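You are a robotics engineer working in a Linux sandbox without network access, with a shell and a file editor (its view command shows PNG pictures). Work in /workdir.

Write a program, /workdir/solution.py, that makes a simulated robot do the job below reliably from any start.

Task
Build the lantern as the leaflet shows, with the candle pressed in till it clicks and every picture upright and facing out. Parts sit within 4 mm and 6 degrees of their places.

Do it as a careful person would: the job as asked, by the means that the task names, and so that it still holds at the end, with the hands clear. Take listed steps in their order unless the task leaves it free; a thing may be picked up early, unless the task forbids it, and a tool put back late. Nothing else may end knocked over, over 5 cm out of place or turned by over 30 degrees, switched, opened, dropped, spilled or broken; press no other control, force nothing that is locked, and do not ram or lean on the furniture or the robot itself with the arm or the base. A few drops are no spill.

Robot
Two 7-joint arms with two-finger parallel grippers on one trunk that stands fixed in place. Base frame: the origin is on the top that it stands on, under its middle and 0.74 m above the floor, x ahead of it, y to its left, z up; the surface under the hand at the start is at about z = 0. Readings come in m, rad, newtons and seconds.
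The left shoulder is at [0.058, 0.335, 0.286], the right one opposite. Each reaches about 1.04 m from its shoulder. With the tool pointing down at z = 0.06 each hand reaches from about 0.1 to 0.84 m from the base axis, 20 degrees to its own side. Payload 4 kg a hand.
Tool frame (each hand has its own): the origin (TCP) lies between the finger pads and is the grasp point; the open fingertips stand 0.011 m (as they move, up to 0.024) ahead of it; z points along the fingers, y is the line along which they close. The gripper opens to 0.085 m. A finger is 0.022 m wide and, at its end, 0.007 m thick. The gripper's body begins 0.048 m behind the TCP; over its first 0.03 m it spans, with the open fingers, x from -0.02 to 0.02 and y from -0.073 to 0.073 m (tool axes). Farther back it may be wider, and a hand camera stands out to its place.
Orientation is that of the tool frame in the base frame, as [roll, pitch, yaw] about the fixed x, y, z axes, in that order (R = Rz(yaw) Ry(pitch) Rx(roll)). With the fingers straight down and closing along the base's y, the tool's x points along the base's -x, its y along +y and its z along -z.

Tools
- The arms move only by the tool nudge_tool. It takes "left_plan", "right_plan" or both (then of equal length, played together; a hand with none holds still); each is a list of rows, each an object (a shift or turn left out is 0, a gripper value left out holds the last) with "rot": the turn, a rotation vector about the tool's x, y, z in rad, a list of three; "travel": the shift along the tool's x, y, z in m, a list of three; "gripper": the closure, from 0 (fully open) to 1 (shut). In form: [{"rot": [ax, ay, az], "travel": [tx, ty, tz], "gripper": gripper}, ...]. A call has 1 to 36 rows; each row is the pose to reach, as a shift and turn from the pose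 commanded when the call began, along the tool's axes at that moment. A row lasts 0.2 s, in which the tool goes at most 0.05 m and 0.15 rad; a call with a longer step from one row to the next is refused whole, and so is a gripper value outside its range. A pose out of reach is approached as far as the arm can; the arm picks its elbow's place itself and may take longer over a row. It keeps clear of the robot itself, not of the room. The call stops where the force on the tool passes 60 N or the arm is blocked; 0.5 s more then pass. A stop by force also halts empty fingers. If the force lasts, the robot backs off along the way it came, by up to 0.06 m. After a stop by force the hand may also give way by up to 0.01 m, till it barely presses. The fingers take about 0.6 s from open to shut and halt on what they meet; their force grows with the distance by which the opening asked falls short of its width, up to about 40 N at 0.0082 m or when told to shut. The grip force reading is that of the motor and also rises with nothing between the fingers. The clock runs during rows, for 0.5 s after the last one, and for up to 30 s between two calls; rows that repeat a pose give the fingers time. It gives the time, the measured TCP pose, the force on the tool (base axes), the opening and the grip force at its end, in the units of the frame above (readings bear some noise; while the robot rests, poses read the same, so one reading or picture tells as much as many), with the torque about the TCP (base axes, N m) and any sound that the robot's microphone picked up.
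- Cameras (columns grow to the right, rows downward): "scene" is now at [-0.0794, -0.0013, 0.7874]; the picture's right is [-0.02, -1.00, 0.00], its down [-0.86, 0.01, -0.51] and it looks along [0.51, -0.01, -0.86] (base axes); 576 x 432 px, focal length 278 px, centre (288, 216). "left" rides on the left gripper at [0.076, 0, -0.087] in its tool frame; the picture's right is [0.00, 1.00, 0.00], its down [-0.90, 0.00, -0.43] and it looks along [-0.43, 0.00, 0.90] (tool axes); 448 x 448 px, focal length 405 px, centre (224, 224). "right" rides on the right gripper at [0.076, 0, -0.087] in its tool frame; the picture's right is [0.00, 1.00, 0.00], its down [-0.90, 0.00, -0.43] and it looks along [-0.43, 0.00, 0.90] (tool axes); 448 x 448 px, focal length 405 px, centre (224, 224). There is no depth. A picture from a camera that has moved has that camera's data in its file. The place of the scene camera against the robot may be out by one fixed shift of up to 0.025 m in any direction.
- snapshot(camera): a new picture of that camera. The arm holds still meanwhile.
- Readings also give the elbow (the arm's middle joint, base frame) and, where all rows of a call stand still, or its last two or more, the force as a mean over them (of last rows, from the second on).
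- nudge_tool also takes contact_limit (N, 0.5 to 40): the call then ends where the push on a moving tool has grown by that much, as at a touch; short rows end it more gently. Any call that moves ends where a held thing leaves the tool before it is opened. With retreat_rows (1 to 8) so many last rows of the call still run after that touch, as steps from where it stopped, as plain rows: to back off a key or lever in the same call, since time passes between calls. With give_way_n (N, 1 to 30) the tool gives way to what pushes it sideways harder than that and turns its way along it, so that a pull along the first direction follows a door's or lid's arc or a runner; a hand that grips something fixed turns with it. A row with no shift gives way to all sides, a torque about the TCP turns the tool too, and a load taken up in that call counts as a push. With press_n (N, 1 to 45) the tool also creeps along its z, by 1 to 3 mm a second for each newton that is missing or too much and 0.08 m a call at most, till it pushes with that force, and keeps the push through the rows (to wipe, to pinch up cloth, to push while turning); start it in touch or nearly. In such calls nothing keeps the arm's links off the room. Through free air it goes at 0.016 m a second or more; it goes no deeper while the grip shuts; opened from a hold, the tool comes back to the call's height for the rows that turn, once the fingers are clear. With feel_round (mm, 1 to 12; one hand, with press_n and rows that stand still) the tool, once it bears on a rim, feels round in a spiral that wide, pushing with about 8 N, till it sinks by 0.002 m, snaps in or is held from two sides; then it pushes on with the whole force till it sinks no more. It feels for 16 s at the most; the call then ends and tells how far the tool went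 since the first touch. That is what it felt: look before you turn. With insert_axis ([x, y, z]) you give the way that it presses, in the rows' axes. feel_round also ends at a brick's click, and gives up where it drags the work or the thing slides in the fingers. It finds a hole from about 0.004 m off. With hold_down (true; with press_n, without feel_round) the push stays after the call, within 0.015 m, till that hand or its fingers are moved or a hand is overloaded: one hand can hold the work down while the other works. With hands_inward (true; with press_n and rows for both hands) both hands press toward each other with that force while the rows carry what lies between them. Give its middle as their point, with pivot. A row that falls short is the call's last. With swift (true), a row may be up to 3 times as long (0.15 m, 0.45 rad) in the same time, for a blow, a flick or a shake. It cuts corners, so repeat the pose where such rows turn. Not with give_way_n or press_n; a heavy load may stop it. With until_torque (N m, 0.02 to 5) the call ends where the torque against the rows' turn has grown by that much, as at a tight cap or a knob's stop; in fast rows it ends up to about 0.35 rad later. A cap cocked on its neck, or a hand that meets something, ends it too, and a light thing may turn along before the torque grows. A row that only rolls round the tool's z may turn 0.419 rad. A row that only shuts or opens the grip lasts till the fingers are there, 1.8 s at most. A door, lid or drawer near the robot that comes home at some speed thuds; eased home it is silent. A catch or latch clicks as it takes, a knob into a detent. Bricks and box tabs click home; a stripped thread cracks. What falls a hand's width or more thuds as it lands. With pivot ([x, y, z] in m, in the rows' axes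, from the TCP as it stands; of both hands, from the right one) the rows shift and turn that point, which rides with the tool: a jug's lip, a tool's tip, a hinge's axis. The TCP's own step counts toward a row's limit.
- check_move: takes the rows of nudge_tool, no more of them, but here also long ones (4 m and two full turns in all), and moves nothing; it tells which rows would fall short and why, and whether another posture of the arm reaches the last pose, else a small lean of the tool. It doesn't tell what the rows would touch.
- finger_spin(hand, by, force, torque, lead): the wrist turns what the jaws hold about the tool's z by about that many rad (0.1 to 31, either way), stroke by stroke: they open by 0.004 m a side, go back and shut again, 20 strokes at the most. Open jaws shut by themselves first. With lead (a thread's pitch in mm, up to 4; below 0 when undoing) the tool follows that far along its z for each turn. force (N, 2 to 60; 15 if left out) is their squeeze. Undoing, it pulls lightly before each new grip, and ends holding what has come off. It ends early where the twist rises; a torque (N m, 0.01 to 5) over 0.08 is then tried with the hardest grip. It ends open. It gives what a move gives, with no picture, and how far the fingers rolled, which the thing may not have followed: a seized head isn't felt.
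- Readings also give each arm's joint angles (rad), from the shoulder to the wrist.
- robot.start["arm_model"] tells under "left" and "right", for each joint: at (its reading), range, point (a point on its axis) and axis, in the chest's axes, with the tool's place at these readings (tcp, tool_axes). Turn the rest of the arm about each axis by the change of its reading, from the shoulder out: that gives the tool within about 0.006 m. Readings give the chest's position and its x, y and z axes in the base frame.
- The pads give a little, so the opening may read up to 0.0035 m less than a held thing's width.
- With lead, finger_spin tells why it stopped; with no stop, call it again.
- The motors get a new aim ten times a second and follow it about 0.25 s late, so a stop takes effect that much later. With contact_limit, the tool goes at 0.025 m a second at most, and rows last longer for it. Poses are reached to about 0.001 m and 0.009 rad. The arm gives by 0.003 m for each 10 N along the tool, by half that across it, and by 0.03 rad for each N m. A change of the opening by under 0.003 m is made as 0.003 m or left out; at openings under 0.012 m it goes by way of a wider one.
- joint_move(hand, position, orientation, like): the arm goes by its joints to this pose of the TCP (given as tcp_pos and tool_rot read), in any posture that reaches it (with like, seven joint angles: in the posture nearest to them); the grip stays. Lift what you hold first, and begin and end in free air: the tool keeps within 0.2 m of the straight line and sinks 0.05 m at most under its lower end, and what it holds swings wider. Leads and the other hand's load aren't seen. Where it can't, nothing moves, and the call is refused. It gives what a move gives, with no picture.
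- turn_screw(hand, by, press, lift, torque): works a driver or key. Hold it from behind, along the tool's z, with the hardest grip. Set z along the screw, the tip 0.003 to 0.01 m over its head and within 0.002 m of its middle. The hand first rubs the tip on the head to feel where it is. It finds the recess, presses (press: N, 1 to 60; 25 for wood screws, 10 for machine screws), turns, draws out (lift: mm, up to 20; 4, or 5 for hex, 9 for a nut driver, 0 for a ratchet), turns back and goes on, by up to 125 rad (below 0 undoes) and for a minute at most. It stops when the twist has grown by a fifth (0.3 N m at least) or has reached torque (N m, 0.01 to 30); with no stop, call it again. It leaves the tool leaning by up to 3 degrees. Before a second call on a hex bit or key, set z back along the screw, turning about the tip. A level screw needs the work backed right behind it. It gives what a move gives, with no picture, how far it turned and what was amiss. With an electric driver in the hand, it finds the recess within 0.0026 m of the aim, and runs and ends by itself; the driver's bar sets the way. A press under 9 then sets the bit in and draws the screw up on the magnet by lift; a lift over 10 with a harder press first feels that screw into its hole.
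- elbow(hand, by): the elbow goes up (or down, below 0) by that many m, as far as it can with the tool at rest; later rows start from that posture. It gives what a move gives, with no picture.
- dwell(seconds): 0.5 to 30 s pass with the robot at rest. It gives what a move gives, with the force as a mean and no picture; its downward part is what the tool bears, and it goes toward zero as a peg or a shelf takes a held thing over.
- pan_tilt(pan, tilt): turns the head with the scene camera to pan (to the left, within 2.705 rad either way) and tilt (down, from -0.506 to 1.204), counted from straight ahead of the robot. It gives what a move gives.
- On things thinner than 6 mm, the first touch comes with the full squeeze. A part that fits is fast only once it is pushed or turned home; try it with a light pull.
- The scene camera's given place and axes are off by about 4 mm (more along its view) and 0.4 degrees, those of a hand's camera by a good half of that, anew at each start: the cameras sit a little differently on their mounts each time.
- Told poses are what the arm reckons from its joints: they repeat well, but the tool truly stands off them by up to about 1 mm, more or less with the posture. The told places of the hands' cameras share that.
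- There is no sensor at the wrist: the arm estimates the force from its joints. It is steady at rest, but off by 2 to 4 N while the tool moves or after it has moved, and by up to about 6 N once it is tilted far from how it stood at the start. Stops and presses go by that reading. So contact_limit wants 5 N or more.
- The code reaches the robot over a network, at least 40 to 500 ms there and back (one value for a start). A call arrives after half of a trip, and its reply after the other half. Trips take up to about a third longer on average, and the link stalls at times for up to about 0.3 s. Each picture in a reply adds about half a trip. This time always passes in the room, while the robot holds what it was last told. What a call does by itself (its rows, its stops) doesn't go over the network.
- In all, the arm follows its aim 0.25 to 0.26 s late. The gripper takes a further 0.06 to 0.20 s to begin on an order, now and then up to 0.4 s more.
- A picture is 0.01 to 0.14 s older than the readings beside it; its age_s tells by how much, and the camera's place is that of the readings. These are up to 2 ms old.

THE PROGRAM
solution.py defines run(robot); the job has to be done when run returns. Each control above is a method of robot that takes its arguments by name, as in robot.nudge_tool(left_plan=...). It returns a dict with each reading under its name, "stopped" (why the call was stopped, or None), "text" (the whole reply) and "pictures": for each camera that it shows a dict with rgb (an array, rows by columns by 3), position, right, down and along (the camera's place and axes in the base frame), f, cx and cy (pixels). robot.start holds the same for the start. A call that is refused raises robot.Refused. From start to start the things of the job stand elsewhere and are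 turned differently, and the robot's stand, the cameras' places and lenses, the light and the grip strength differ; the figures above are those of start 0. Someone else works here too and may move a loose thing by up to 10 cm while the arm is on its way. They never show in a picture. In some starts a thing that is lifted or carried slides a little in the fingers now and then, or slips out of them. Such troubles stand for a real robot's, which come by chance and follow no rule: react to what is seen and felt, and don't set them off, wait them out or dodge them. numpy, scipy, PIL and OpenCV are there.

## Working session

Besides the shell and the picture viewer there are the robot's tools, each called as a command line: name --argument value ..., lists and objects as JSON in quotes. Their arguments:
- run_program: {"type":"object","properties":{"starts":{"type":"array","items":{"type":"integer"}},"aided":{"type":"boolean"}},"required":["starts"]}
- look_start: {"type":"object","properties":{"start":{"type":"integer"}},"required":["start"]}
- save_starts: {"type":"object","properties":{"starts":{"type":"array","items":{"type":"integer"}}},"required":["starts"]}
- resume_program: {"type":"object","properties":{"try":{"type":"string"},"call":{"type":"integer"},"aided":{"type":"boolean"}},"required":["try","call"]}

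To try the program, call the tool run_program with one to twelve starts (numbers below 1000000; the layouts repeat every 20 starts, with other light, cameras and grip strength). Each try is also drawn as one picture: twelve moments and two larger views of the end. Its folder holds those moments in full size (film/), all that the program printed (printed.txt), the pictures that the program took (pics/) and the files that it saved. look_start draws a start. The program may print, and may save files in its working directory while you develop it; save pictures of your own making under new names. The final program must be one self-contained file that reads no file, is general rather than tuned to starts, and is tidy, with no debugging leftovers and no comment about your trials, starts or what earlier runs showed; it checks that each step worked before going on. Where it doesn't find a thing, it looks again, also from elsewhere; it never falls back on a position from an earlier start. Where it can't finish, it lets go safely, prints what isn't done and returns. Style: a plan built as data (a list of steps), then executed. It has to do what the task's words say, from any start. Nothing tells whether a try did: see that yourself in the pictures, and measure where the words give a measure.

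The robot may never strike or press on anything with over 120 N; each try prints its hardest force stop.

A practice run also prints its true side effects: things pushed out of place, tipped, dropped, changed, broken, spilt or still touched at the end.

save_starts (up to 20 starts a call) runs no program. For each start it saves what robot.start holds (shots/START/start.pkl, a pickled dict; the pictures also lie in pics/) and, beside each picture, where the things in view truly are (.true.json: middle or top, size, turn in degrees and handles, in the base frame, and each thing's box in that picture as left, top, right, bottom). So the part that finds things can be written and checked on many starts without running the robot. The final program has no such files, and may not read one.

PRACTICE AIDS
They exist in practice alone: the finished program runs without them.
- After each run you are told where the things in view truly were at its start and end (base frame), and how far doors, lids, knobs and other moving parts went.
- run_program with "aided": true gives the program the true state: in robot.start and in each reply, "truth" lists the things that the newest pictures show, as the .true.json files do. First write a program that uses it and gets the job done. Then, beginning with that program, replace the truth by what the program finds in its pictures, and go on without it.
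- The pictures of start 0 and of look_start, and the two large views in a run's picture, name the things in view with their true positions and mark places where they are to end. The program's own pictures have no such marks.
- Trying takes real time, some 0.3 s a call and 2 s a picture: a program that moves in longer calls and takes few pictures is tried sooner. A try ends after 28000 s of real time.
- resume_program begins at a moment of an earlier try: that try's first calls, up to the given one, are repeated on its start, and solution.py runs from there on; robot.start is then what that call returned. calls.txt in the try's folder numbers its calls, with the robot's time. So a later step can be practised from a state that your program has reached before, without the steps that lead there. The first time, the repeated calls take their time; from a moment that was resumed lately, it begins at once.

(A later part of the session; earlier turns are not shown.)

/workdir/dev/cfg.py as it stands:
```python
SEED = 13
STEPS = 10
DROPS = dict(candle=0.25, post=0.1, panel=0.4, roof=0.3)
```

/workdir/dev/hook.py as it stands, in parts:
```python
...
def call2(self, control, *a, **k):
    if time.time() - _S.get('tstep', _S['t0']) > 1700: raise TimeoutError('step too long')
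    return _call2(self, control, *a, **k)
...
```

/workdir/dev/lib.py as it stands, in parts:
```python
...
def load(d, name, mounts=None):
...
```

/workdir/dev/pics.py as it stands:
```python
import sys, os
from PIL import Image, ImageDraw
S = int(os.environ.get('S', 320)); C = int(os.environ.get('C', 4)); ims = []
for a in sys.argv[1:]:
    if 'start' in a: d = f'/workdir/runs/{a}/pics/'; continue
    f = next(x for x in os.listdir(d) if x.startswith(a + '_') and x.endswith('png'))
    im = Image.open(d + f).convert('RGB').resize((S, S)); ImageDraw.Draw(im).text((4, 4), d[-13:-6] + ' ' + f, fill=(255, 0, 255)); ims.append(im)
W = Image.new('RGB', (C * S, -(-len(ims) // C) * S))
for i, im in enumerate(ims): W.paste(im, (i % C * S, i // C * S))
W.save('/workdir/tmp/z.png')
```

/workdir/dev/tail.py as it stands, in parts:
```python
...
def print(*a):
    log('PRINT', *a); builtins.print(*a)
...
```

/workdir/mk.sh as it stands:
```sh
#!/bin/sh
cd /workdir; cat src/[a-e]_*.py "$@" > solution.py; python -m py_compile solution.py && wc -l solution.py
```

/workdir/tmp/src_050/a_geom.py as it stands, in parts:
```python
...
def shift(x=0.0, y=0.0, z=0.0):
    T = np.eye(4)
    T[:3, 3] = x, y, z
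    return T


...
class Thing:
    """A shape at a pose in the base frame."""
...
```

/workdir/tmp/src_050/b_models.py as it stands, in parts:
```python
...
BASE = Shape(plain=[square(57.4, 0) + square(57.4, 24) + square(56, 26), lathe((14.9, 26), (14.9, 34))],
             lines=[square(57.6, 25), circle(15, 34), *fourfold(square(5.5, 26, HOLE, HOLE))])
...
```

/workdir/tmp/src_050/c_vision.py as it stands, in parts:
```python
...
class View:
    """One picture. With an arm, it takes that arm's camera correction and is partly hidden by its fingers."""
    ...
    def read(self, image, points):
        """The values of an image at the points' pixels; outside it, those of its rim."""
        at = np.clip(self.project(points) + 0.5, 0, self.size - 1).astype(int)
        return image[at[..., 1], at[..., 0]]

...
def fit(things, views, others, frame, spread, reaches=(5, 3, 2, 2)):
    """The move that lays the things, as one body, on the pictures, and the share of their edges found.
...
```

```bash
cd /workdir; cat > tmp/b241.py <<'EOF'
exec(open('/workdir/dev/lib.py').read())
import json
run, cx, cy = sys.argv[1], float(sys.argv[2]), float(sys.argv[3])
d = f'/workdir/runs/{run}/pics/'
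for f in sorted(glob.glob(d + '*.json'), key=lambda f: int(os.path.basename(f).split('_')[0])):
    if 'scene' in f or 'true' in f: continue
    j = json.load(open(f)); j['rgb'] = np.array(Image.open(f[:-5] + '.png').convert('RGB'))
    v = View(j); R = np.array([j[k] for k in ('right', 'down', 'along')]); p = np.array(j['position'])
    x, z = -0.903 * R[1] - 0.43 * R[2], -0.43 * R[1] + 0.903 * R[2]; tcp = p - 0.076 * x + 0.087 * z
    best = max((lambda r: (r[1], r[0] @ P))(fit([Thing(BASE, P)], [v], [], P, [0.004, 0.004, 0.0003, 0.001, 0.001, 0.02], (8, 5, 3, 2))) + () if False else
               (lambda r: (r[1], tuple((r[0] @ P)[:2, 3])))(fit([Thing(BASE, P)], [v], [], P, [0.004, 0.004, 0.0003, 0.001, 0.001, 0.02], (8, 5, 3, 2)))
               for P in (shift(cx, cy, 0.008), shift(cx + 0.005, cy + 0.005, 0.008)))
    if best[0] > 0.25: print(os.path.basename(f)[:-5], np.round(tcp * 1000), round(best[0], 2), np.round(np.array(best[1]) * 1000, 1))
EOF
python tmp/b241.py 051_start241 0.335 0.01
```

```text
000_right [368. -70. 340.] 0.89 [332.3   7.2]
009_right [277.  53. 210.] 0.85 [331.8   8.3]
013_right [384.  -8. 210.] 0.81 [335.2  11.9]
019_right [304.   9. 163.] 0.86 [332.7   7.6]
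021_right [318.  33. 164.] 0.81 [330.5   9.4]
024_right [357.   8. 164.] 0.73 [334.1  13.1]
026_right [345. -15. 164.] 0.75 [336.4  10.8]
032_right [ 233. -120.  349.] 0.89 [331.6   8. ]
035_right [ 436. -121.  349.] 0.83 [332.2  11.4]
037_right [ 334. -296.  349.] 0.93 [334.    8.8]
042_left [307.  11. 165.] 0.76 [336.4  10. ]
045_left [334. -17. 164.] 0.74 [336.2  11. ]
047_left [357.  -3. 164.] 0.79 [335.   11.2]
050_left [347.  34. 165.] 0.72 [335.6   9.7]
055_left [234. 163. 351.] 0.88 [337.2  10.4]
057_left [438. 164. 350.] 0.81 [334.2   9.5]
060_left [335. 339. 350.] 0.79 [336.5   7.5]
075_left [336.  11. 101.] 0.5 [336.5  10.6]
077_left [336.  11. 100.] 0.43 [336.4  10.9]
085_left [336.  10. 165.] 0.59 [341.4  16.3]
101_left [299. -27. 207.] 0.7 [339.9  16. ]
103_left [298. -26. 158.] 0.66 [340.2  16.5]
111_left [299. -26. 211.] 0.59 [340.4  16.3]
128_left [382. -26. 216.] 0.6 [341.9  15.8]
131_left [382. -27. 157.] 0.53 [341.4  15.3]
138_left [381. -27. 210.] 0.49 [341.5  16. ]
154_left [299.  58. 186.] 0.55 [341.3  16.7]
156_left [298.  58. 157.] 0.5 [341.4  16.4]
163_left [298.  57. 211.] 0.45 [341.1  16.7]
179_left [382.  57. 187.] 0.5 [342.2  16.5]
181_left [383.  57. 157.] 0.46 [342.2  17. ]
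188_left [383.  56. 211.] 0.37 [342.   16.6]
206_right [383.  16. 214.] 0.45 [341.7  14.3]
208_right [379.  16. 214.] 0.45 [341.7  14.5]
215_right [450.  15. 216.] 0.33 [341.5  14.4]
230_right [338.  57. 214.] 0.47 [341.4  18.9]
232_right [339.  58. 214.] 0.47 [341.6  19. ]
240_right [339. 128. 216.] 0.37 [341.8  17.6]
255_right [338. -26. 213.] 0.37 [337.   12.6]
257_right [337. -27. 213.] 0.38 [337.2  12.4]
264_right [337. -97. 215.] 0.45 [336.5  12.3]
279_right [295.  16. 320.] 0.34 [339.6  16. ]
281_right [297.  16. 230.] 0.35 [339.1  16.9]
289_right [227.  17. 232.] 0.46 [338.3  17. ]
```

```bash
cd /workdir && python dev/audit.py 051_start224:.285:-.04 051_start225:.285:-.04 051_start240 051_start241:.338:.013 051_start243 051_start244:.285:-.04 051_start245:.285:-.04 051_start260 051_start261 051_start263 051_start264:.285:-.04 051_start265:.285:-.04
```

```text
(no output)
```

View /workdir/tmp/z.png

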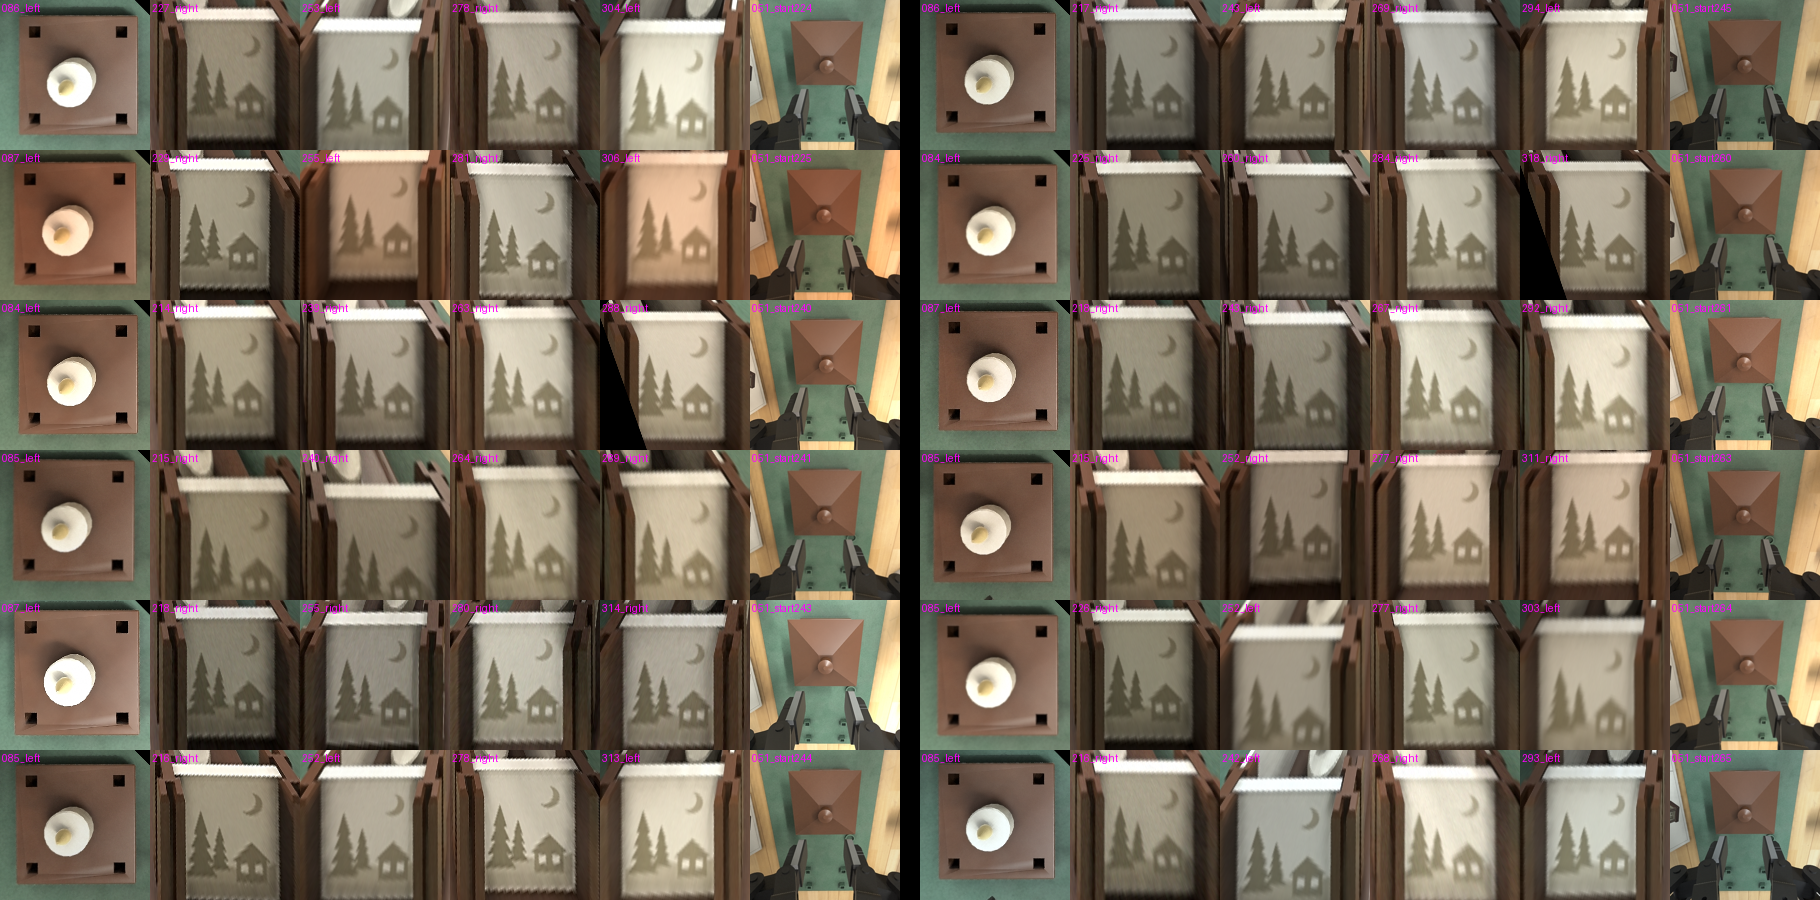

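```bash
cd /workdir && S=448 C=4 python dev/pics.py 051_start241 068 075 077 085 051_start261 070 077 079 087 2>&1 | tail -1; ls runs/051_start241/pics | sed -n 38,52p | grep png; ls runs/051_start261/pics | sed -n 38,52p | grep png; sed -n 60,86p runs/051_start241/calls.txt | tr '\n' ';'; echo; sed -n 62,88p runs/051_start261/calls.txt | tr '\n' ';'
```

```text
StopIteration
057_left.png
060_left.png
066_left.png
073_left.png
075_left.png
077_left.png
085_left.png
092_left.png
059_left.png
062_left.png
068_left.png
075_left.png
077_left.png
079_left.png
087_left.png
094_left.png
60 182.4 s nudge_tool;61 182.6 s snapshot;62 183.9 s nudge_tool;63 187.3 s nudge_tool;64 188.5 s nudge_tool;65 190.0 s nudge_tool;66 191.3 s nudge_tool;67 192.2 s nudge_tool;68 192.3 s snapshot;69 194.7 s nudge_tool;70 196.8 s joint_move;71 198.1 s nudge_tool;72 199.1 s nudge_tool;73 200.2 s nudge_tool;74 200.4 s snapshot;75 201.8 s nudge_tool;76 204.1 s nudge_tool;77 205.3 s nudge_tool;78 206.8 s nudge_tool;79 210.8 s nudge_tool;80 211.0 s snapshot;81 217.4 s nudge_tool;82 217.5 s snapshot;83 219.4 s nudge_tool;84 219.6 s snapshot;85 221.1 s nudge_tool;86 224.7 s nudge_tool;
62 188.3 s nudge_tool;63 191.6 s nudge_tool;64 193.1 s nudge_tool;65 194.7 s nudge_tool;66 196.1 s nudge_tool;67 197.2 s nudge_tool;68 197.5 s snapshot;69 200.1 s nudge_tool;70 202.3 s joint_move;71 203.6 s nudge_tool;72 204.8 s nudge_tool;73 206.0 s nudge_tool;74 206.3 s snapshot;75 208.0 s nudge_tool;76 210.4 s nudge_tool;77 211.9 s nudge_tool;78 213.3 s nudge_tool;79 218.1 s nudge_tool;80 218.4 s snapshot;81 225.0 s nudge_tool;82 225.3 s snapshot;83 227.5 s nudge_tool;84 227.8 s snapshot;85 229.5 s nudge_tool;86 233.1 s nudge_tool;87 234.3 s nudge_tool;88 235.9 s nudge_tool;
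```

```bash
cd /workdir && S=448 C=4 python dev/pics.py 051_start241 066 075 077 085 051_start261 068 077 079 087; sed -n 44,60p runs/051_start241/calls.txt | tr '\n' ';'; echo; sed -n 44,60p runs/051_start261/calls.txt | tr '\n' ';'
```

```text
44 127.9 s snapshot;45 132.2 s nudge_tool;46 132.4 s snapshot;47 165.8 s joint_move;48 167.1 s nudge_tool;49 168.6 s nudge_tool;50 169.7 s nudge_tool;51 169.8 s snapshot;52 171.2 s nudge_tool;53 173.4 s nudge_tool;54 175.2 s nudge_tool;55 176.5 s nudge_tool;56 177.9 s nudge_tool;57 178.1 s snapshot;58 180.9 s nudge_tool;59 181.1 s snapshot;60 182.4 s nudge_tool;
44 129.0 s snapshot;45 133.6 s nudge_tool;46 133.9 s snapshot;47 167.4 s joint_move;48 168.7 s nudge_tool;49 170.3 s nudge_tool;50 171.6 s nudge_tool;51 171.9 s snapshot;52 173.5 s nudge_tool;53 175.9 s nudge_tool;54 177.9 s nudge_tool;55 179.3 s nudge_tool;56 180.9 s nudge_tool;57 181.2 s snapshot;58 184.4 s nudge_tool;59 184.7 s snapshot;60 186.3 s nudge_tool;
```

View /workdir/tmp/z.png

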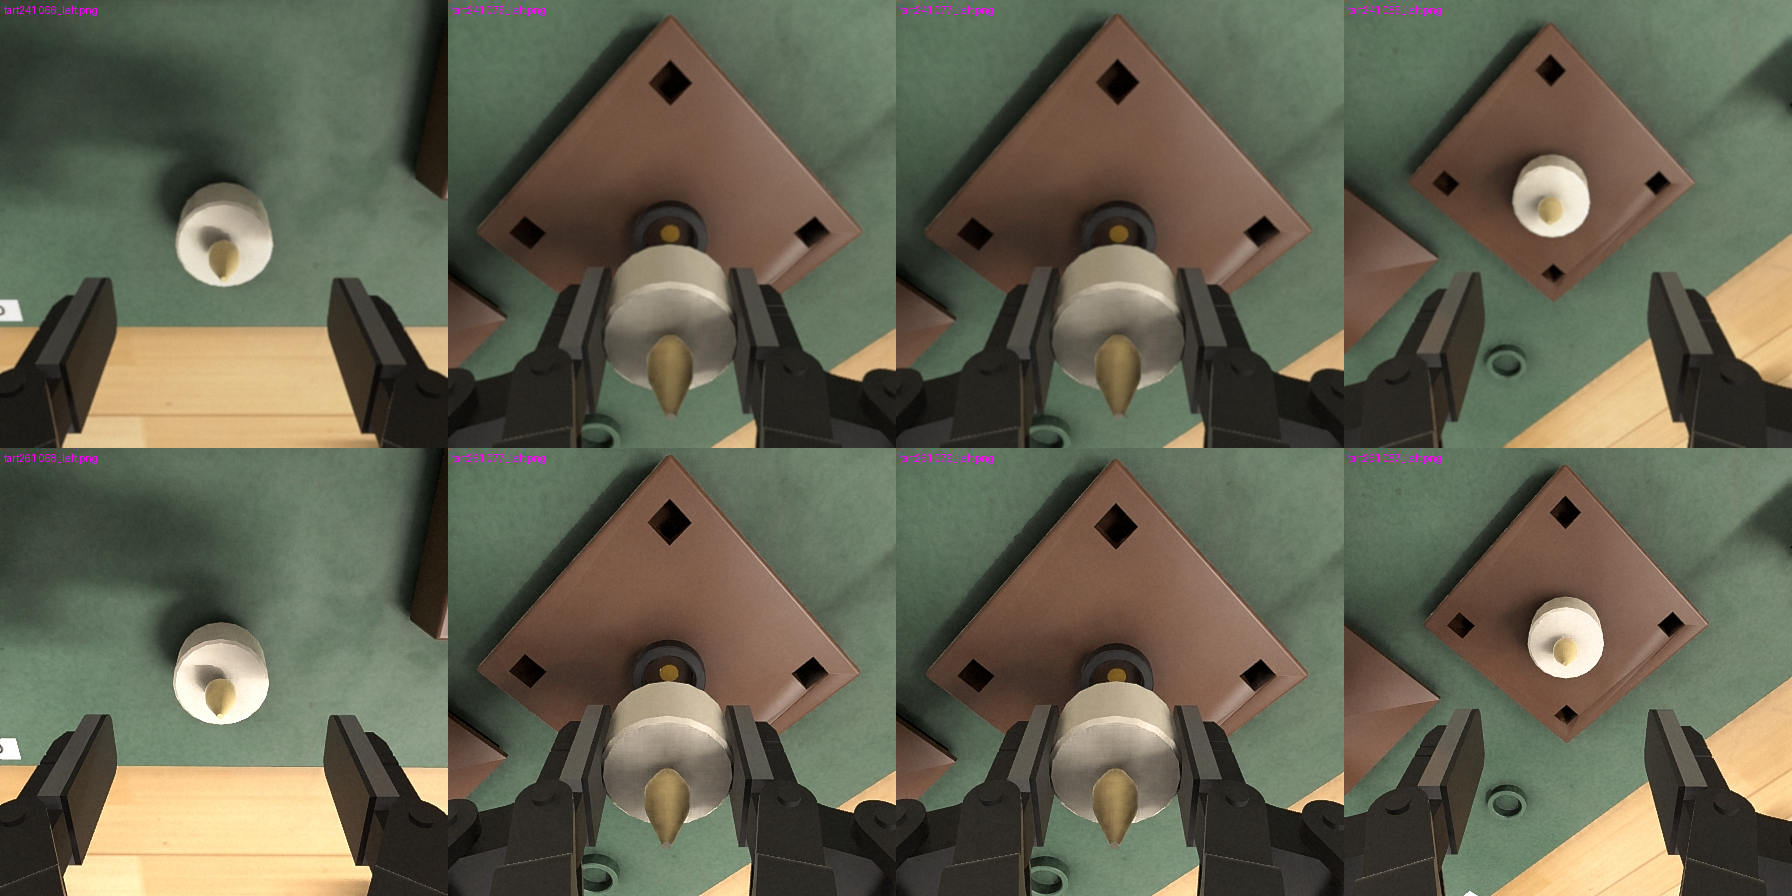

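```bash
cd /workdir && cat > solution.py <<'EOF'
import numpy as np
def run(robot):
    def show(tag, r):
        s = robot.snapshot(camera="left")
        print(tag, r.get('left_tcp_pos'), r.get('left_grip_width'), r.get('left_grasp_force'), r.get('left_wrist_force'), r.get('left_ft_torque'),
              [(o['name'][-6:], o['centre'], o['tilt']) for o in s['truth'] if 'base' in o['name'] or 'candle' in o['name']],
              [l for l in r['text'].splitlines() if l.startswith('heard')])
    r = robot.start; show('after the press', r)
    r = robot.nudge_tool(left_plan=[{"gripper": 1 - (r['left_grip_width'] + 0.014) / 0.085}]); show('opened', r)
    r = robot.nudge_tool(left_plan=[{"travel": [0, 0, -z]} for z in (0.0075, 0.015, 0.0225, 0.03)]); show('lifted', r)
    r = robot.nudge_tool(left_plan=[{"travel": [0, 0, -z]} for z in (0.023, 0.046, 0.07)]); show('high', r)
EOF
```

```text
(no output)
```

resume_program --try "051_start241" --call 63 --aided true

```text
start 241: the program ran to its end; ended at 192 s after 7 calls; force stops 0; side effects: none; picture: runs/052_start241/film.png
truly, at the start (base frame, m): grooved post middle [0.275, 0.275, 0.062], turned -90.0 degrees; grooved post middle [0.275, 0.35, 0.062], turned -90.0 degrees; grooved post middle [0.395, 0.275, 0.062], turned -90.0 degrees; grooved post middle [0.395, 0.35, 0.062], turned -90.0 degrees; picture panel middle [0.266, -0.15, 0.052], turned -90.0 degrees; picture panel middle [0.267, -0.275, 0.052], turned -90.0 degrees; picture panel middle [0.396, -0.15, 0.052], turned -90.0 degrees; picture panel middle [0.397, -0.275, 0.052], turned -90.0 degrees; lantern roof middle [0.415, 0.17, 0.042], turned -90.0 degrees; electric candle middle [0.26, 0.15, 0.035], turned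 -90.0 degrees; lantern base middle [0.335, 0.01, 0.025], turned -90.0 degrees; lantern kit board middle [0.345, 0.01, 0.013], turned -90.0 degrees; lantern leaflet middle [0.633, -0.027, 0.133], turned -90.0 degrees
truly, at the end (base frame, m): grooved post middle [0.275, 0.275, 0.062], turned -90.0 degrees; grooved post middle [0.275, 0.35, 0.062], turned -90.0 degrees; grooved post middle [0.395, 0.275, 0.062], turned -90.0 degrees; grooved post middle [0.395, 0.35, 0.062], turned -90.0 degrees; picture panel middle [0.266, -0.15, 0.052], turned -90.0 degrees; picture panel middle [0.267, -0.275, 0.052], turned -90.0 degrees; picture panel middle [0.396, -0.15, 0.052], turned -90.0 degrees; picture panel middle [0.397, -0.275, 0.052], turned -90.0 degrees; lantern roof middle [0.415, 0.17, 0.042], turned -90.0 degrees; electric candle middle [0.34, 0.015, 0.061], turned -136.0 degrees; lantern base middle [0.34, 0.016, 0.025], turned -90.0 degrees; lantern kit board middle [0.345, 0.01, 0.013], turned -90.0 degrees; lantern leaflet middle [0.633, -0.027, 0.133], turned -90.0 degrees
after the press [0.3354, 0.0103, 0.0626] 0.038 23.9 [-0.9, 1.2, -0.1] [0.21, 0.02, 0.1] [('candle', [0.335, 0.011, 0.061], 0), ('n base', [0.335, 0.011, 0.025], 0)] ['heard: snap']
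opened [0.3369, 0.0099, 0.0635] 0.0528 0.7 [2.2, 0.3, -1.0] [0.25, 0.11, 0.11] [('candle', [0.341, 0.016, 0.061], 0), ('n base', [0.341, 0.016, 0.025], 0)] []
lifted [0.3361, 0.0098, 0.0943] 0.0525 0.2 [0.5, 0.5, 0.2] [0.09, -0.05, 0.09] [('candle', [0.34, 0.015, 0.061], 0), ('n base', [0.34, 0.016, 0.025], 0)] []
high [0.3362, 0.0115, 0.1644] 0.0525 0.0 [0.9, 1.4, -2.0] [-0.16, 0.11, 0.04] [('candle', [0.34, 0.015, 0.061], 0), ('n base', [0.34, 0.016, 0.025], 0)] []
```

```bash
cd /workdir && cp tmp/solution_050.py solution.py
```

```text
(no output)
```

View /workdir/runs/051_start241/film.png

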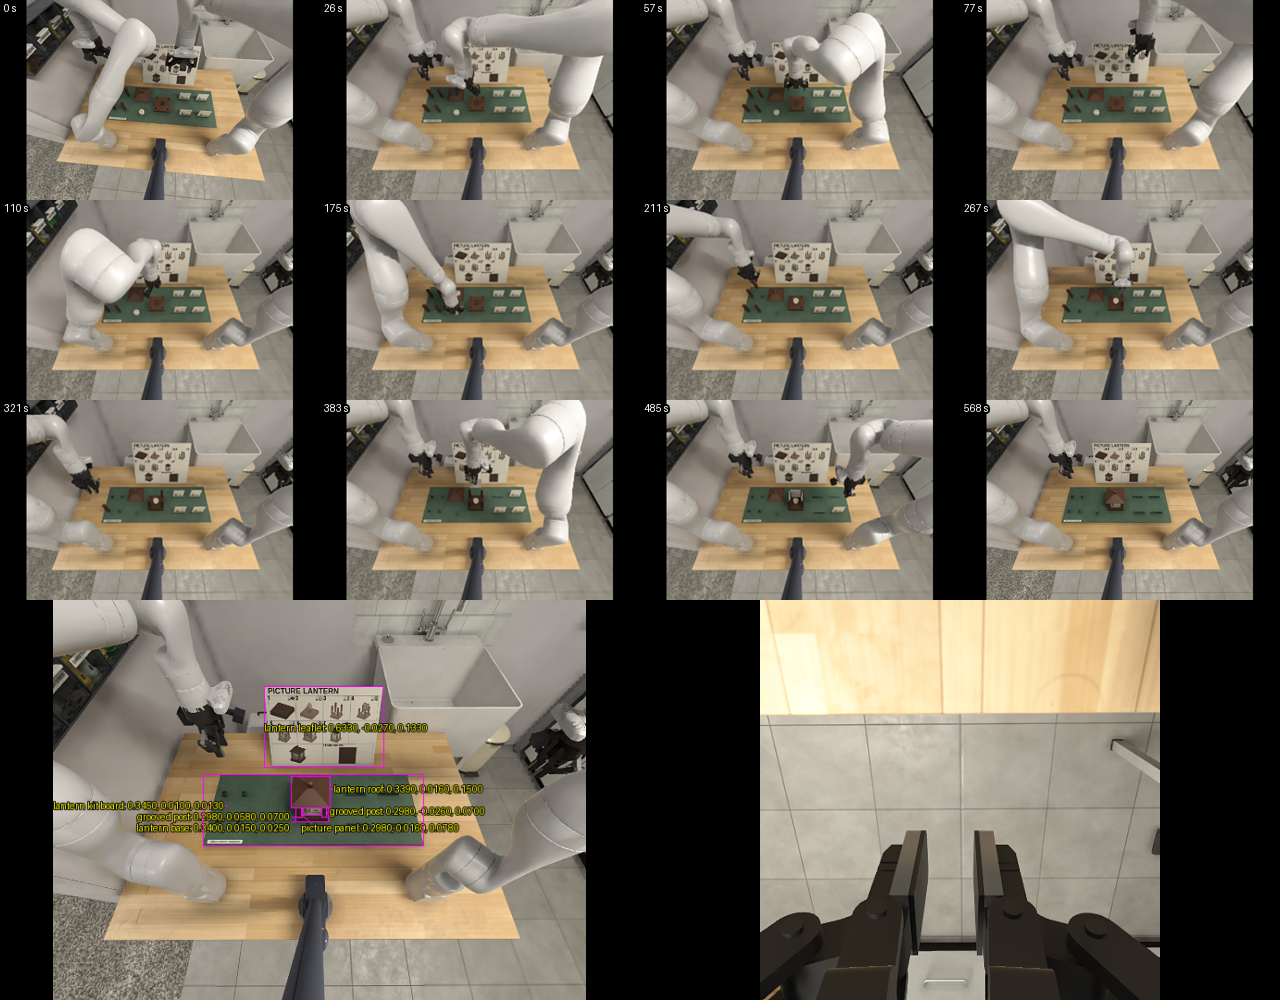

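```bash
cd /workdir && cat > solution.py <<'EOF'
import numpy as np
def run(robot):
    def show(tag, r):
        s = robot.snapshot(camera="left")
        print(tag, r.get('left_tcp_pos'), r.get('left_grip_width'), r.get('left_grasp_force'), r.get('left_wrist_force'), r.get('left_ft_torque'),
              [(o['name'][-6:], o['centre'], o['tilt']) for o in s['truth'] if 'base' in o['name'] or 'candle' in o['name']],
              [l for l in r['text'].splitlines() if l.startswith('heard')])
    r = robot.start; w = r['left_grip_width']; show('after the press', r)
    for more in (0.003, 0.007, 0.014, 0.03):
        r = robot.nudge_tool(left_plan=[{"gripper": 1 - (w + more) / 0.085}]); show('opened', r)
EOF
```

```text
(no output)
```

resume_program --try "051_start241" --call 63 --aided true

```text
start 241: the program ran to its end; ended at 194 s after 9 calls; force stops 0; side effects: none; picture: runs/053_start241/film.png
truly, at the start (base frame, m): grooved post middle [0.275, 0.275, 0.062], turned -90.0 degrees; grooved post middle [0.275, 0.35, 0.062], turned -90.0 degrees; grooved post middle [0.395, 0.275, 0.062], turned -90.0 degrees; grooved post middle [0.395, 0.35, 0.062], turned -90.0 degrees; picture panel middle [0.266, -0.15, 0.052], turned -90.0 degrees; picture panel middle [0.267, -0.275, 0.052], turned -90.0 degrees; picture panel middle [0.396, -0.15, 0.052], turned -90.0 degrees; picture panel middle [0.397, -0.275, 0.052], turned -90.0 degrees; lantern roof middle [0.415, 0.17, 0.042], turned -90.0 degrees; electric candle middle [0.26, 0.15, 0.035], turned -90.0 degrees; lantern base middle [0.335, 0.01, 0.025], turned -90.0 degrees; lantern kit board middle [0.345, 0.01, 0.013], turned -90.0 degrees; lantern leaflet middle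 [0.633, -0.027, 0.133], turned -90.0 degrees
truly, at the end (base frame, m): grooved post middle [0.275, 0.275, 0.062], turned -90.0 degrees; grooved post middle [0.275, 0.35, 0.062], turned -90.0 degrees; grooved post middle [0.395, 0.275, 0.062], turned -90.0 degrees; grooved post middle [0.395, 0.35, 0.062], turned -90.0 degrees; picture panel middle [0.266, -0.15, 0.052], turned -90.0 degrees; picture panel middle [0.267, -0.275, 0.052], turned -90.0 degrees; picture panel middle [0.396, -0.15, 0.052], turned -90.0 degrees; picture panel middle [0.397, -0.275, 0.052], turned -90.0 degrees; lantern roof middle [0.415, 0.17, 0.042], turned -90.0 degrees; electric candle middle [0.337, 0.012, 0.061], turned -135.0 degrees; lantern base middle [0.337, 0.012, 0.025], turned -90.0 degrees; lantern kit board middle [0.345, 0.01, 0.013], turned -90.0 degrees; lantern leaflet middle [0.633, -0.027, 0.133], turned -90.0 degrees
after the press [0.3354, 0.0103, 0.0626] 0.038 23.9 [-0.9, 1.2, -0.1] [0.21, 0.02, 0.1] [('candle', [0.335, 0.011, 0.061], 0), ('n base', [0.335, 0.011, 0.025], 0)] ['heard: snap']
opened [0.3368, 0.0101, 0.0633] 0.042 1.1 [2.3, 1.8, -2.1] [0.11, 0.07, 0.13] [('candle', [0.337, 0.012, 0.061], 0), ('n base', [0.337, 0.012, 0.025], 0)] []
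opened [0.3363, 0.0096, 0.0633] 0.0447 0.2 [1.4, 0.1, -0.7] [0.12, 0.18, 0.16] [('candle', [0.337, 0.012, 0.061], 0), ('n base', [0.337, 0.012, 0.025], 0)] []
opened [0.3363, 0.0096, 0.0633] 0.0519 0.0 [1.1, 0.1, -0.4] [0.11, 0.13, 0.15] [('candle', [0.337, 0.012, 0.061], 0), ('n base', [0.337, 0.012, 0.025], 0)] []
opened [0.3363, 0.0096, 0.0633] 0.0679 0.1 [1.2, 0.3, -0.3] [0.08, 0.16, 0.15] [('candle', [0.337, 0.012, 0.061], 0), ('n base', [0.337, 0.012, 0.025], 0)] []
```

```bash
cd /workdir && cp tmp/solution_050.py solution.py; ls runs/052_start241/pics runs/053_start241/pics | grep left.png
```

```text
082_left.png
084_left.png
086_left.png
088_left.png
082_left.png
084_left.png
086_left.png
088_left.png
090_left.png
```

```bash
cd /workdir && cat > solution.py <<'EOF'
import numpy as np
def run(robot):
    def show(tag, r):
        s = robot.snapshot(camera="left")
        print(tag, r['time_s'], r.get('left_tcp_pos'), r.get('left_grip_width'), r.get('left_grasp_force'), r.get('left_wrist_force'), r.get('left_ft_torque'),
              [(o['name'][-6:], o['centre'], o['tilt']) for o in s['truth'] if 'base' in o['name'] or 'candle' in o['name']],
              [l for l in r['text'].splitlines() if l.startswith('heard')])
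    r = robot.start; w = r['left_grip_width']; print(r['time_s'])
    r = robot.nudge_tool(left_plan=[{"gripper": 1 - (w + more) / 0.085} for more in (0.003, 0.014)]); show('opened', r)
EOF
```

```text
(no output)
```

resume_program --try "051_start241" --call 63 --aided true

```text
start 241: the program ran to its end; ended at 189 s after 2 calls; force stops 0; side effects: none; picture: runs/054_start241/film.png
truly, at the start (base frame, m): grooved post middle [0.275, 0.275, 0.062], turned -90.0 degrees; grooved post middle [0.275, 0.35, 0.062], turned -90.0 degrees; grooved post middle [0.395, 0.275, 0.062], turned -90.0 degrees; grooved post middle [0.395, 0.35, 0.062], turned -90.0 degrees; picture panel middle [0.266, -0.15, 0.052], turned -90.0 degrees; picture panel middle [0.267, -0.275, 0.052], turned -90.0 degrees; picture panel middle [0.396, -0.15, 0.052], turned -90.0 degrees; picture panel middle [0.397, -0.275, 0.052], turned -90.0 degrees; lantern roof middle [0.415, 0.17, 0.042], turned -90.0 degrees; electric candle middle [0.26, 0.15, 0.035], turned -90.0 degrees; lantern base middle [0.335, 0.01, 0.025], turned -90.0 degrees; lantern kit board middle [0.345, 0.01, 0.013], turned -90.0 degrees; lantern leaflet middle [0.633, -0.027, 0.133], turned -90.0 degrees
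truly, at the end (base frame, m): grooved post middle [0.275, 0.275, 0.062], turned -90.0 degrees; grooved post middle [0.275, 0.35, 0.062], turned -90.0 degrees; grooved post middle [0.395, 0.275, 0.062], turned -90.0 degrees; grooved post middle [0.395, 0.35, 0.062], turned -90.0 degrees; picture panel middle [0.266, -0.15, 0.052], turned -90.0 degrees; picture panel middle [0.267, -0.275, 0.052], turned -90.0 degrees; picture panel middle [0.396, -0.15, 0.052], turned -90.0 degrees; picture panel middle [0.397, -0.275, 0.052], turned -90.0 degrees; lantern roof middle [0.415, 0.17, 0.042], turned -90.0 degrees; electric candle middle [0.339, 0.015, 0.061], turned -135.0 degrees; lantern base middle [0.339, 0.015, 0.025], turned -90.0 degrees; lantern kit board middle [0.345, 0.01, 0.013], turned -90.0 degrees; lantern leaflet middle [0.633, -0.027, 0.133], turned -90.0 degrees
187.3
opened 188.9 [0.3363, 0.0096, 0.0641] 0.0519 0.0 [1.1, 1.1, -0.6] [-0.04, 0.16, 0.0] [('candle', [0.339, 0.015, 0.061], 0), ('n base', [0.339, 0.015, 0.025], 0)] []
```

```bash
cd /workdir && cp tmp/solution_050.py solution.py; S=600 C=3 python dev/pics.py 052_start241 082 084 053_start241 084
```

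```text
(no output)
```

View /workdir/tmp/z.png

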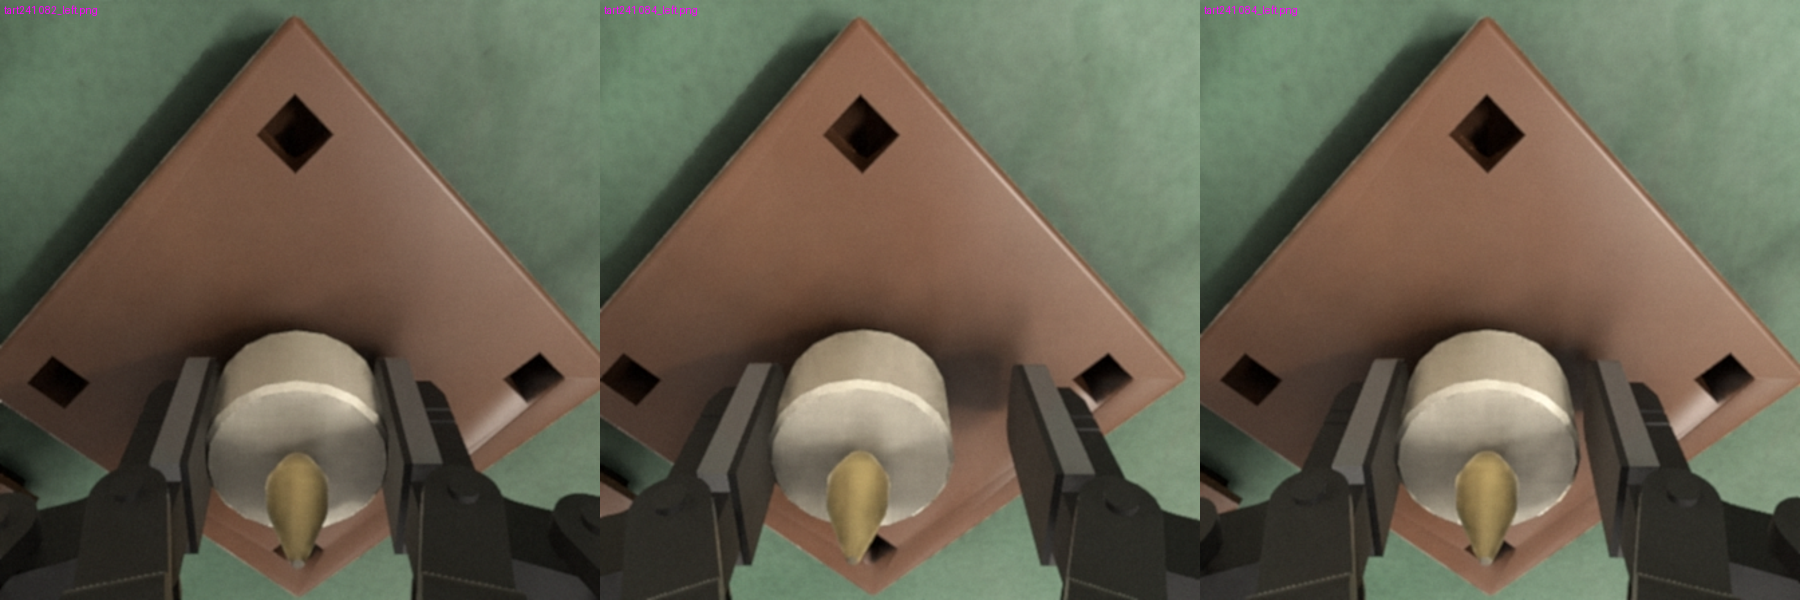

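```bash
cd /workdir && printf 'SEED = 14\nSTEPS = 10\nDROPS = dict(candle=0.5, post=0.35, panel=0.1, roof=0.5)\n' > dev/cfg.py && sed -i "s/> 1700: raise/> 700 or time.time() - _S['t0'] > 1350: raise/" dev/hook.py && grep -n TimeoutError dev/hook.py && ./mk.sh dev/tail.py dev/cfg.py dev/hook.py
```

```text
36:    if time.time() - _S.get('tstep', _S['t0']) > 700 or time.time() - _S['t0'] > 1350: raise TimeoutError('step too long')
1842 solution.py
```

run_program --starts '[180,181,174,175]' --aided true

```text
start 180: the program ran to its end; ended at 777 s after 353 calls; force stops 0; side effects: none; picture: runs/055_start180/film.png
truly, at the start (base frame, m): grooved post middle [0.275, 0.225, 0.062], turned -90.0 degrees; grooved post middle [0.275, 0.3, 0.062], turned -90.0 degrees; grooved post middle [0.395, 0.225, 0.062], turned -90.0 degrees; grooved post middle [0.395, 0.3, 0.062], turned -90.0 degrees; picture panel middle [0.266, -0.2, 0.052], turned -90.0 degrees; picture panel middle [0.266, -0.325, 0.052], turned -90.0 degrees; picture panel middle [0.396, -0.2, 0.052], turned -90.0 degrees; picture panel middle [0.396, -0.325, 0.052], turned -90.0 degrees; lantern roof middle [0.415, 0.12, 0.042], turned -90.0 degrees; electric candle middle [0.26, 0.1, 0.035], turned -90.0 degrees; lantern leaflet middle [0.633, -0.043, 0.133], turned -89.0 degrees; lantern base middle [0.335, -0.04, 0.025], turned -90.0 degrees; lantern kit board middle [0.345, -0.04, 0.013], turned -90.0 degrees
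truly, at the end (base frame, m): grooved post middle [0.293, -0.082, 0.07], turned -90.0 degrees; grooved post middle [0.293, 0.002, 0.07], turned -180.0 degrees; picture panel middle [0.293, -0.041, 0.078], turned -90.0 degrees; lantern roof middle [0.336, -0.041, 0.15], turned 179.0 degrees; lantern base middle [0.335, -0.04, 0.025], turned -90.0 degrees; lantern kit board middle [0.345, -0.04, 0.013], turned -90.0 degrees; lantern leaflet middle [0.633, -0.043, 0.133], turned -89.0 degrees
candle: the candle slipped out of the left hand.
back right post: the post slipped out of the left hand.
front left post: the post slipped out of the left hand.
The lantern is built.

start 181: the program ran to its end; ended at 1406 s after 541 calls; force stops 0; side effects: none; picture: runs/055_start181/film.png
truly, at the start (base frame, m): grooved post middle [0.275, 0.275, 0.062], turned -90.0 degrees; grooved post middle [0.275, 0.35, 0.062], turned -90.0 degrees; grooved post middle [0.395, 0.275, 0.062], turned -90.0 degrees; grooved post middle [0.395, 0.35, 0.062], turned -90.0 degrees; picture panel middle [0.266, -0.15, 0.052], turned -90.0 degrees; picture panel middle [0.267, -0.275, 0.052], turned -90.0 degrees; picture panel middle [0.396, -0.15, 0.052], turned -90.0 degrees; picture panel middle [0.397, -0.275, 0.052], turned -90.0 degrees; lantern roof middle [0.415, 0.17, 0.042], turned -90.0 degrees; electric candle middle [0.26, 0.15, 0.035], turned -90.0 degrees; lantern base middle [0.335, 0.01, 0.025], turned -90.0 degrees; lantern kit board middle [0.345, 0.01, 0.013], turned -90.0 degrees; lantern leaflet middle [0.633, -0.027, 0.133], turned -90.0 degrees
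truly, at the end (base frame, m): grooved post middle [0.377, -0.032, 0.07], turned 90.0 degrees; grooved post middle [0.377, 0.052, 0.07], turned 180.0 degrees; grooved post middle [0.293, -0.032, 0.07], turned -90.0 degrees; grooved post middle [0.293, 0.052, 0.07], turned -180.0 degrees; picture panel middle [0.336, 0.052, 0.078], turned 180.0 degrees; picture panel middle [0.293, 0.01, 0.078], turned -90.0 degrees; picture panel middle [0.377, 0.009, 0.078], turned 90.0 degrees; picture panel middle [0.336, -0.032, 0.078], turned 0.0 degrees; lantern roof middle [0.405, 0.15, 0.042], turned -102.0 degrees; electric candle middle [0.335, 0.01, 0.061], turned -149.0 degrees; lantern base middle [0.335, 0.01, 0.025], turned -90.0 degrees; lantern kit board middle [0.345, 0.01, 0.013], turned -90.0 degrees; lantern leaflet middle [0.633, -0.027, 0.133], turned -90.0 degrees
candle: the candle slipped out of the left hand.
candle: no hand could get at the candle.
candle: no hand could get at the candle.
candle: no hand could get at the candle.
back left post: the post slipped out of the left hand.
back panel: the panel slipped out of the right hand.
left panel: the panel slipped out of the right hand.
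roof: the roof slipped out of the left hand.
                          ^^^^^^^^^^^^^^^^^^^^^^^^^^^^^^^^^^^
TimeoutError: step too long

start 174: the program ran to its end; ended at 582 s after 298 calls; force stops 0; side effects: none; picture: runs/055_start174/film.png
truly, at the start (base frame, m): grooved post middle [0.275, 0.175, 0.062], turned -90.0 degrees; grooved post middle [0.275, 0.25, 0.062], turned -90.0 degrees; grooved post middle [0.395, 0.175, 0.062], turned -90.0 degrees; grooved post middle [0.395, 0.25, 0.062], turned -90.0 degrees; picture panel middle [0.267, -0.25, 0.052], turned -90.0 degrees; picture panel middle [0.267, -0.375, 0.052], turned -90.0 degrees; picture panel middle [0.397, -0.25, 0.052], turned -90.0 degrees; picture panel middle [0.397, -0.375, 0.052], turned -90.0 degrees; lantern roof middle [0.415, 0.07, 0.042], turned -90.0 degrees; electric candle middle [0.26, 0.05, 0.035], turned -90.0 degrees; lantern leaflet middle [0.625, -0.09, 0.133], turned -90.0 degrees; lantern base middle [0.335, -0.09, 0.025], turned -90.0 degrees; lantern kit board middle [0.345, -0.09, 0.013], turned -90.0 degrees
truly, at the end (base frame, m): grooved post middle [0.293, -0.048, 0.07], turned -179.0 degrees; grooved post middle [0.293, -0.132, 0.07], turned -90.0 degrees; picture panel middle [0.293, -0.09, 0.078], turned -90.0 degrees; lantern roof middle [0.336, -0.09, 0.15], turned 180.0 degrees; lantern base middle [0.335, -0.09, 0.025], turned -90.0 degrees
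The lantern is built.

start 175: the program ran to its end; ended at 1380 s after 546 calls; force stops 0; side effects: none; picture: runs/055_start175/film.png
truly, at the start (base frame, m): grooved post middle [0.225, 0.225, 0.062], turned -90.0 degrees; grooved post middle [0.225, 0.3, 0.062], turned -90.0 degrees; grooved post middle [0.345, 0.225, 0.062], turned -90.0 degrees; grooved post middle [0.345, 0.3, 0.062], turned -90.0 degrees; picture panel middle [0.216, -0.2, 0.052], turned -90.0 degrees; picture panel middle [0.217, -0.325, 0.052], turned -90.0 degrees; picture panel middle [0.346, -0.2, 0.052], turned -90.0 degrees; picture panel middle [0.347, -0.325, 0.052], turned -90.0 degrees; lantern roof middle [0.365, 0.12, 0.042], turned -90.0 degrees; electric candle middle [0.21, 0.1, 0.035], turned -90.0 degrees; lantern leaflet middle [0.575, -0.04, 0.133], turned -90.0 degrees; lantern base middle [0.285, -0.04, 0.025], turned -90.0 degrees; lantern kit board middle [0.295, -0.04, 0.013], turned -90.0 degrees
truly, at the end (base frame, m): grooved post middle [0.243, -0.082, 0.07], turned -90.0 degrees; grooved post middle [0.243, 0.002, 0.07], turned -90.0 degrees; grooved post middle [0.327, -0.082, 0.07], turned 90.0 degrees; grooved post middle [0.327, 0.002, 0.07], turned 180.0 degrees; picture panel middle [0.284, 0.002, 0.078], turned 180.0 degrees; picture panel middle [0.243, -0.039, 0.078], turned -90.0 degrees; picture panel middle [0.327, -0.04, 0.078], turned 91.0 degrees; picture panel middle [0.286, -0.082, 0.078], turned 0.0 degrees; lantern roof middle [0.346, 0.078, 0.054], turned -118.0 degrees; electric candle middle [0.285, -0.04, 0.061], turned 152.0 degrees; lantern base middle [0.285, -0.04, 0.025], turned -90.0 degrees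; lantern kit board middle [0.295, -0.04, 0.013], turned -90.0 degrees; lantern leaflet middle [0.575, -0.04, 0.133], turned -90.0 degrees
candle: the candle slipped out of the left hand.
front left post: the post slipped out of the left hand.
back left post: the post slipped out of the left hand.
front panel: the panel slipped out of the left hand.
roof: the roof slipped out of the left hand.
                          ^^^^^^^^^^^^^^^^^^^^^^^^^^^^^^^^^^^
TimeoutError: step too long
```

```bash
cd /workdir && cp tmp/solution_050.py solution.py; grep -E "LEANT|REACH|REFUSED|SHORT|blocked|real|DROP|Timeout" runs/055_*/log.txt | cut -c1-200
```

```text
runs/055_start174/log.txt: 581.7 real 566
runs/055_start175/log.txt: 177.0 DROP candle row 2 at [252.4  20.2 100.2] 0.0
runs/055_start175/log.txt: 372.8 DROP post row 3 at [230.6 199.8 185.2] 0.0
runs/055_start175/log.txt: 683.6 DROP post row 12 at [327.8   2.  195.2] 0.0
runs/055_start175/log.txt:1103.7 DROP panel row 6 at [238.2 -96.1 213.5] 0.0
runs/055_start175/log.txt:1325.7 DROP roof row 3 at [333.5  58.3 216.9] 0.0
runs/055_start175/log.txt:TimeoutError: step too long
runs/055_start175/log.txt:1379.4 real 1361
runs/055_start180/log.txt: 176.7 DROP candle row 4 at [324.2 -19.3  99.3] 0.0
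runs/055_start180/log.txt: 361.7 DROP post row 25 at [376.9 -80.5 197.2] 0.0
runs/055_start180/log.txt: 406.7 DROP post row 4 at [281.8 173.  185.7] 0.0
runs/055_start180/log.txt: 777.3 real 769
runs/055_start181/log.txt: 170.1 DROP candle row 2 at [302.3  69.7 100.4] 0.0
runs/055_start181/log.txt: 628.8     REFUSED joint_move was refused: it found no way there; nothing moved [0.38, -0.12954661438111673, 0.32]
runs/055_start181/log.txt: 628.8     REFUSED joint_move was refused: it found no way there; nothing moved [0.38, -0.12954661438111673, 0.32]
runs/055_start181/log.txt: 852.6 DROP post row 6 at [332.3 179.  185.2] 0.0
runs/055_start181/log.txt:1005.0 DROP panel row 26 at [376.9  10.3 214.1] 0.0
runs/055_start181/log.txt:1068.5 DROP panel row 9 at [324.4  20.7 214.1] 0.0
runs/055_start181/log.txt:1353.7 DROP roof row 1 at [397.  133.6 216.8] 0.0
runs/055_start181/log.txt:TimeoutError: step too long
runs/055_start181/log.txt:1406.3 real 1359
```

```bash
cd /workdir && for s in 175 181; do sed -n '/DROP roof/,$p' runs/055_start$s/log.txt | grep -v DRIFT | cut -c1-230 | head -9; done; grep -E " 132[5-7]\." runs/055_start175/calls.txt;  grep -E " 135[3-5]\." runs/055_start181/calls.txt; ls runs/055_start175/v_*.pkl | tail -1; ls runs/055_start181/v_*.pkl | tail -1
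```

```text
1325.7 DROP roof row 3 at [333.5  58.3 216.9] 0.0
1325.7 PRINT roof: the roof slipped out of the left hand.
1344.4    base 132 [0.76] [ 0.2 -0.4] 0.0016 | true-est [0.7 0.9 0. ] tilt 0 yaw -90.0
1379.4    polish 135 3 0.9 [-0.3  0.1 -0.1] r[ 0.001 -0.002  0.001]
1379.4    polish 135 3 0.9 [-0. -0. -0.] r[-0.  0.  0.]
1379.4 found roof 135 0.91 [341.5  70.   21.3] r[-0.249 -0.148 -2.042] mid [345.3  77.1  53.9] up [0.11 0.21 0.97] x [-0.45 -0.86  0.24] True | true-est [0.7 0.9 0.1] tilt 14 yaw -118.0 54
1379.4 ^^^^^^^^^^^^^^^^^^^^^^^^^^^^^^^
TimeoutError: step too long

1353.7 DROP roof row 1 at [397.  133.6 216.8] 0.0
1353.7 PRINT roof: the roof slipped out of the left hand.
1372.8    base 125 [0.6] [-0.   1.2] 0.0002 | true-est [ 0.  -0.5  0. ] tilt 0 yaw -90.0
1406.3    polish 128 3 0.64 [ 0.2  0.4 -0.2] r[0.001 0.    0.001]
1406.3    polish 128 3 0.64 [ 0. -0. -0.] r[ 0.    -0.     0.001]
1406.3 found roof 128 0.69 [404.7 149.7   8. ] r[0.003 0.002 2.936] mid [404.7 149.7  41.5] up [0. 0. 1.] x [-0.98  0.2   0.  ] True | true-est [0.3 0.3 0.5] tilt 0 yaw -102.0 54
1406.3 ^^^^^^^^^^^^^^^^^^^^^^^^^^^^^^^
TimeoutError: step too long

530 1325.7 s nudge_tool
531 1326.7 s nudge_tool
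523 1353.7 s nudge_tool
524 1354.7 s nudge_tool
runs/055_start175/v_135.pkl
runs/055_start181/v_128.pkl
```

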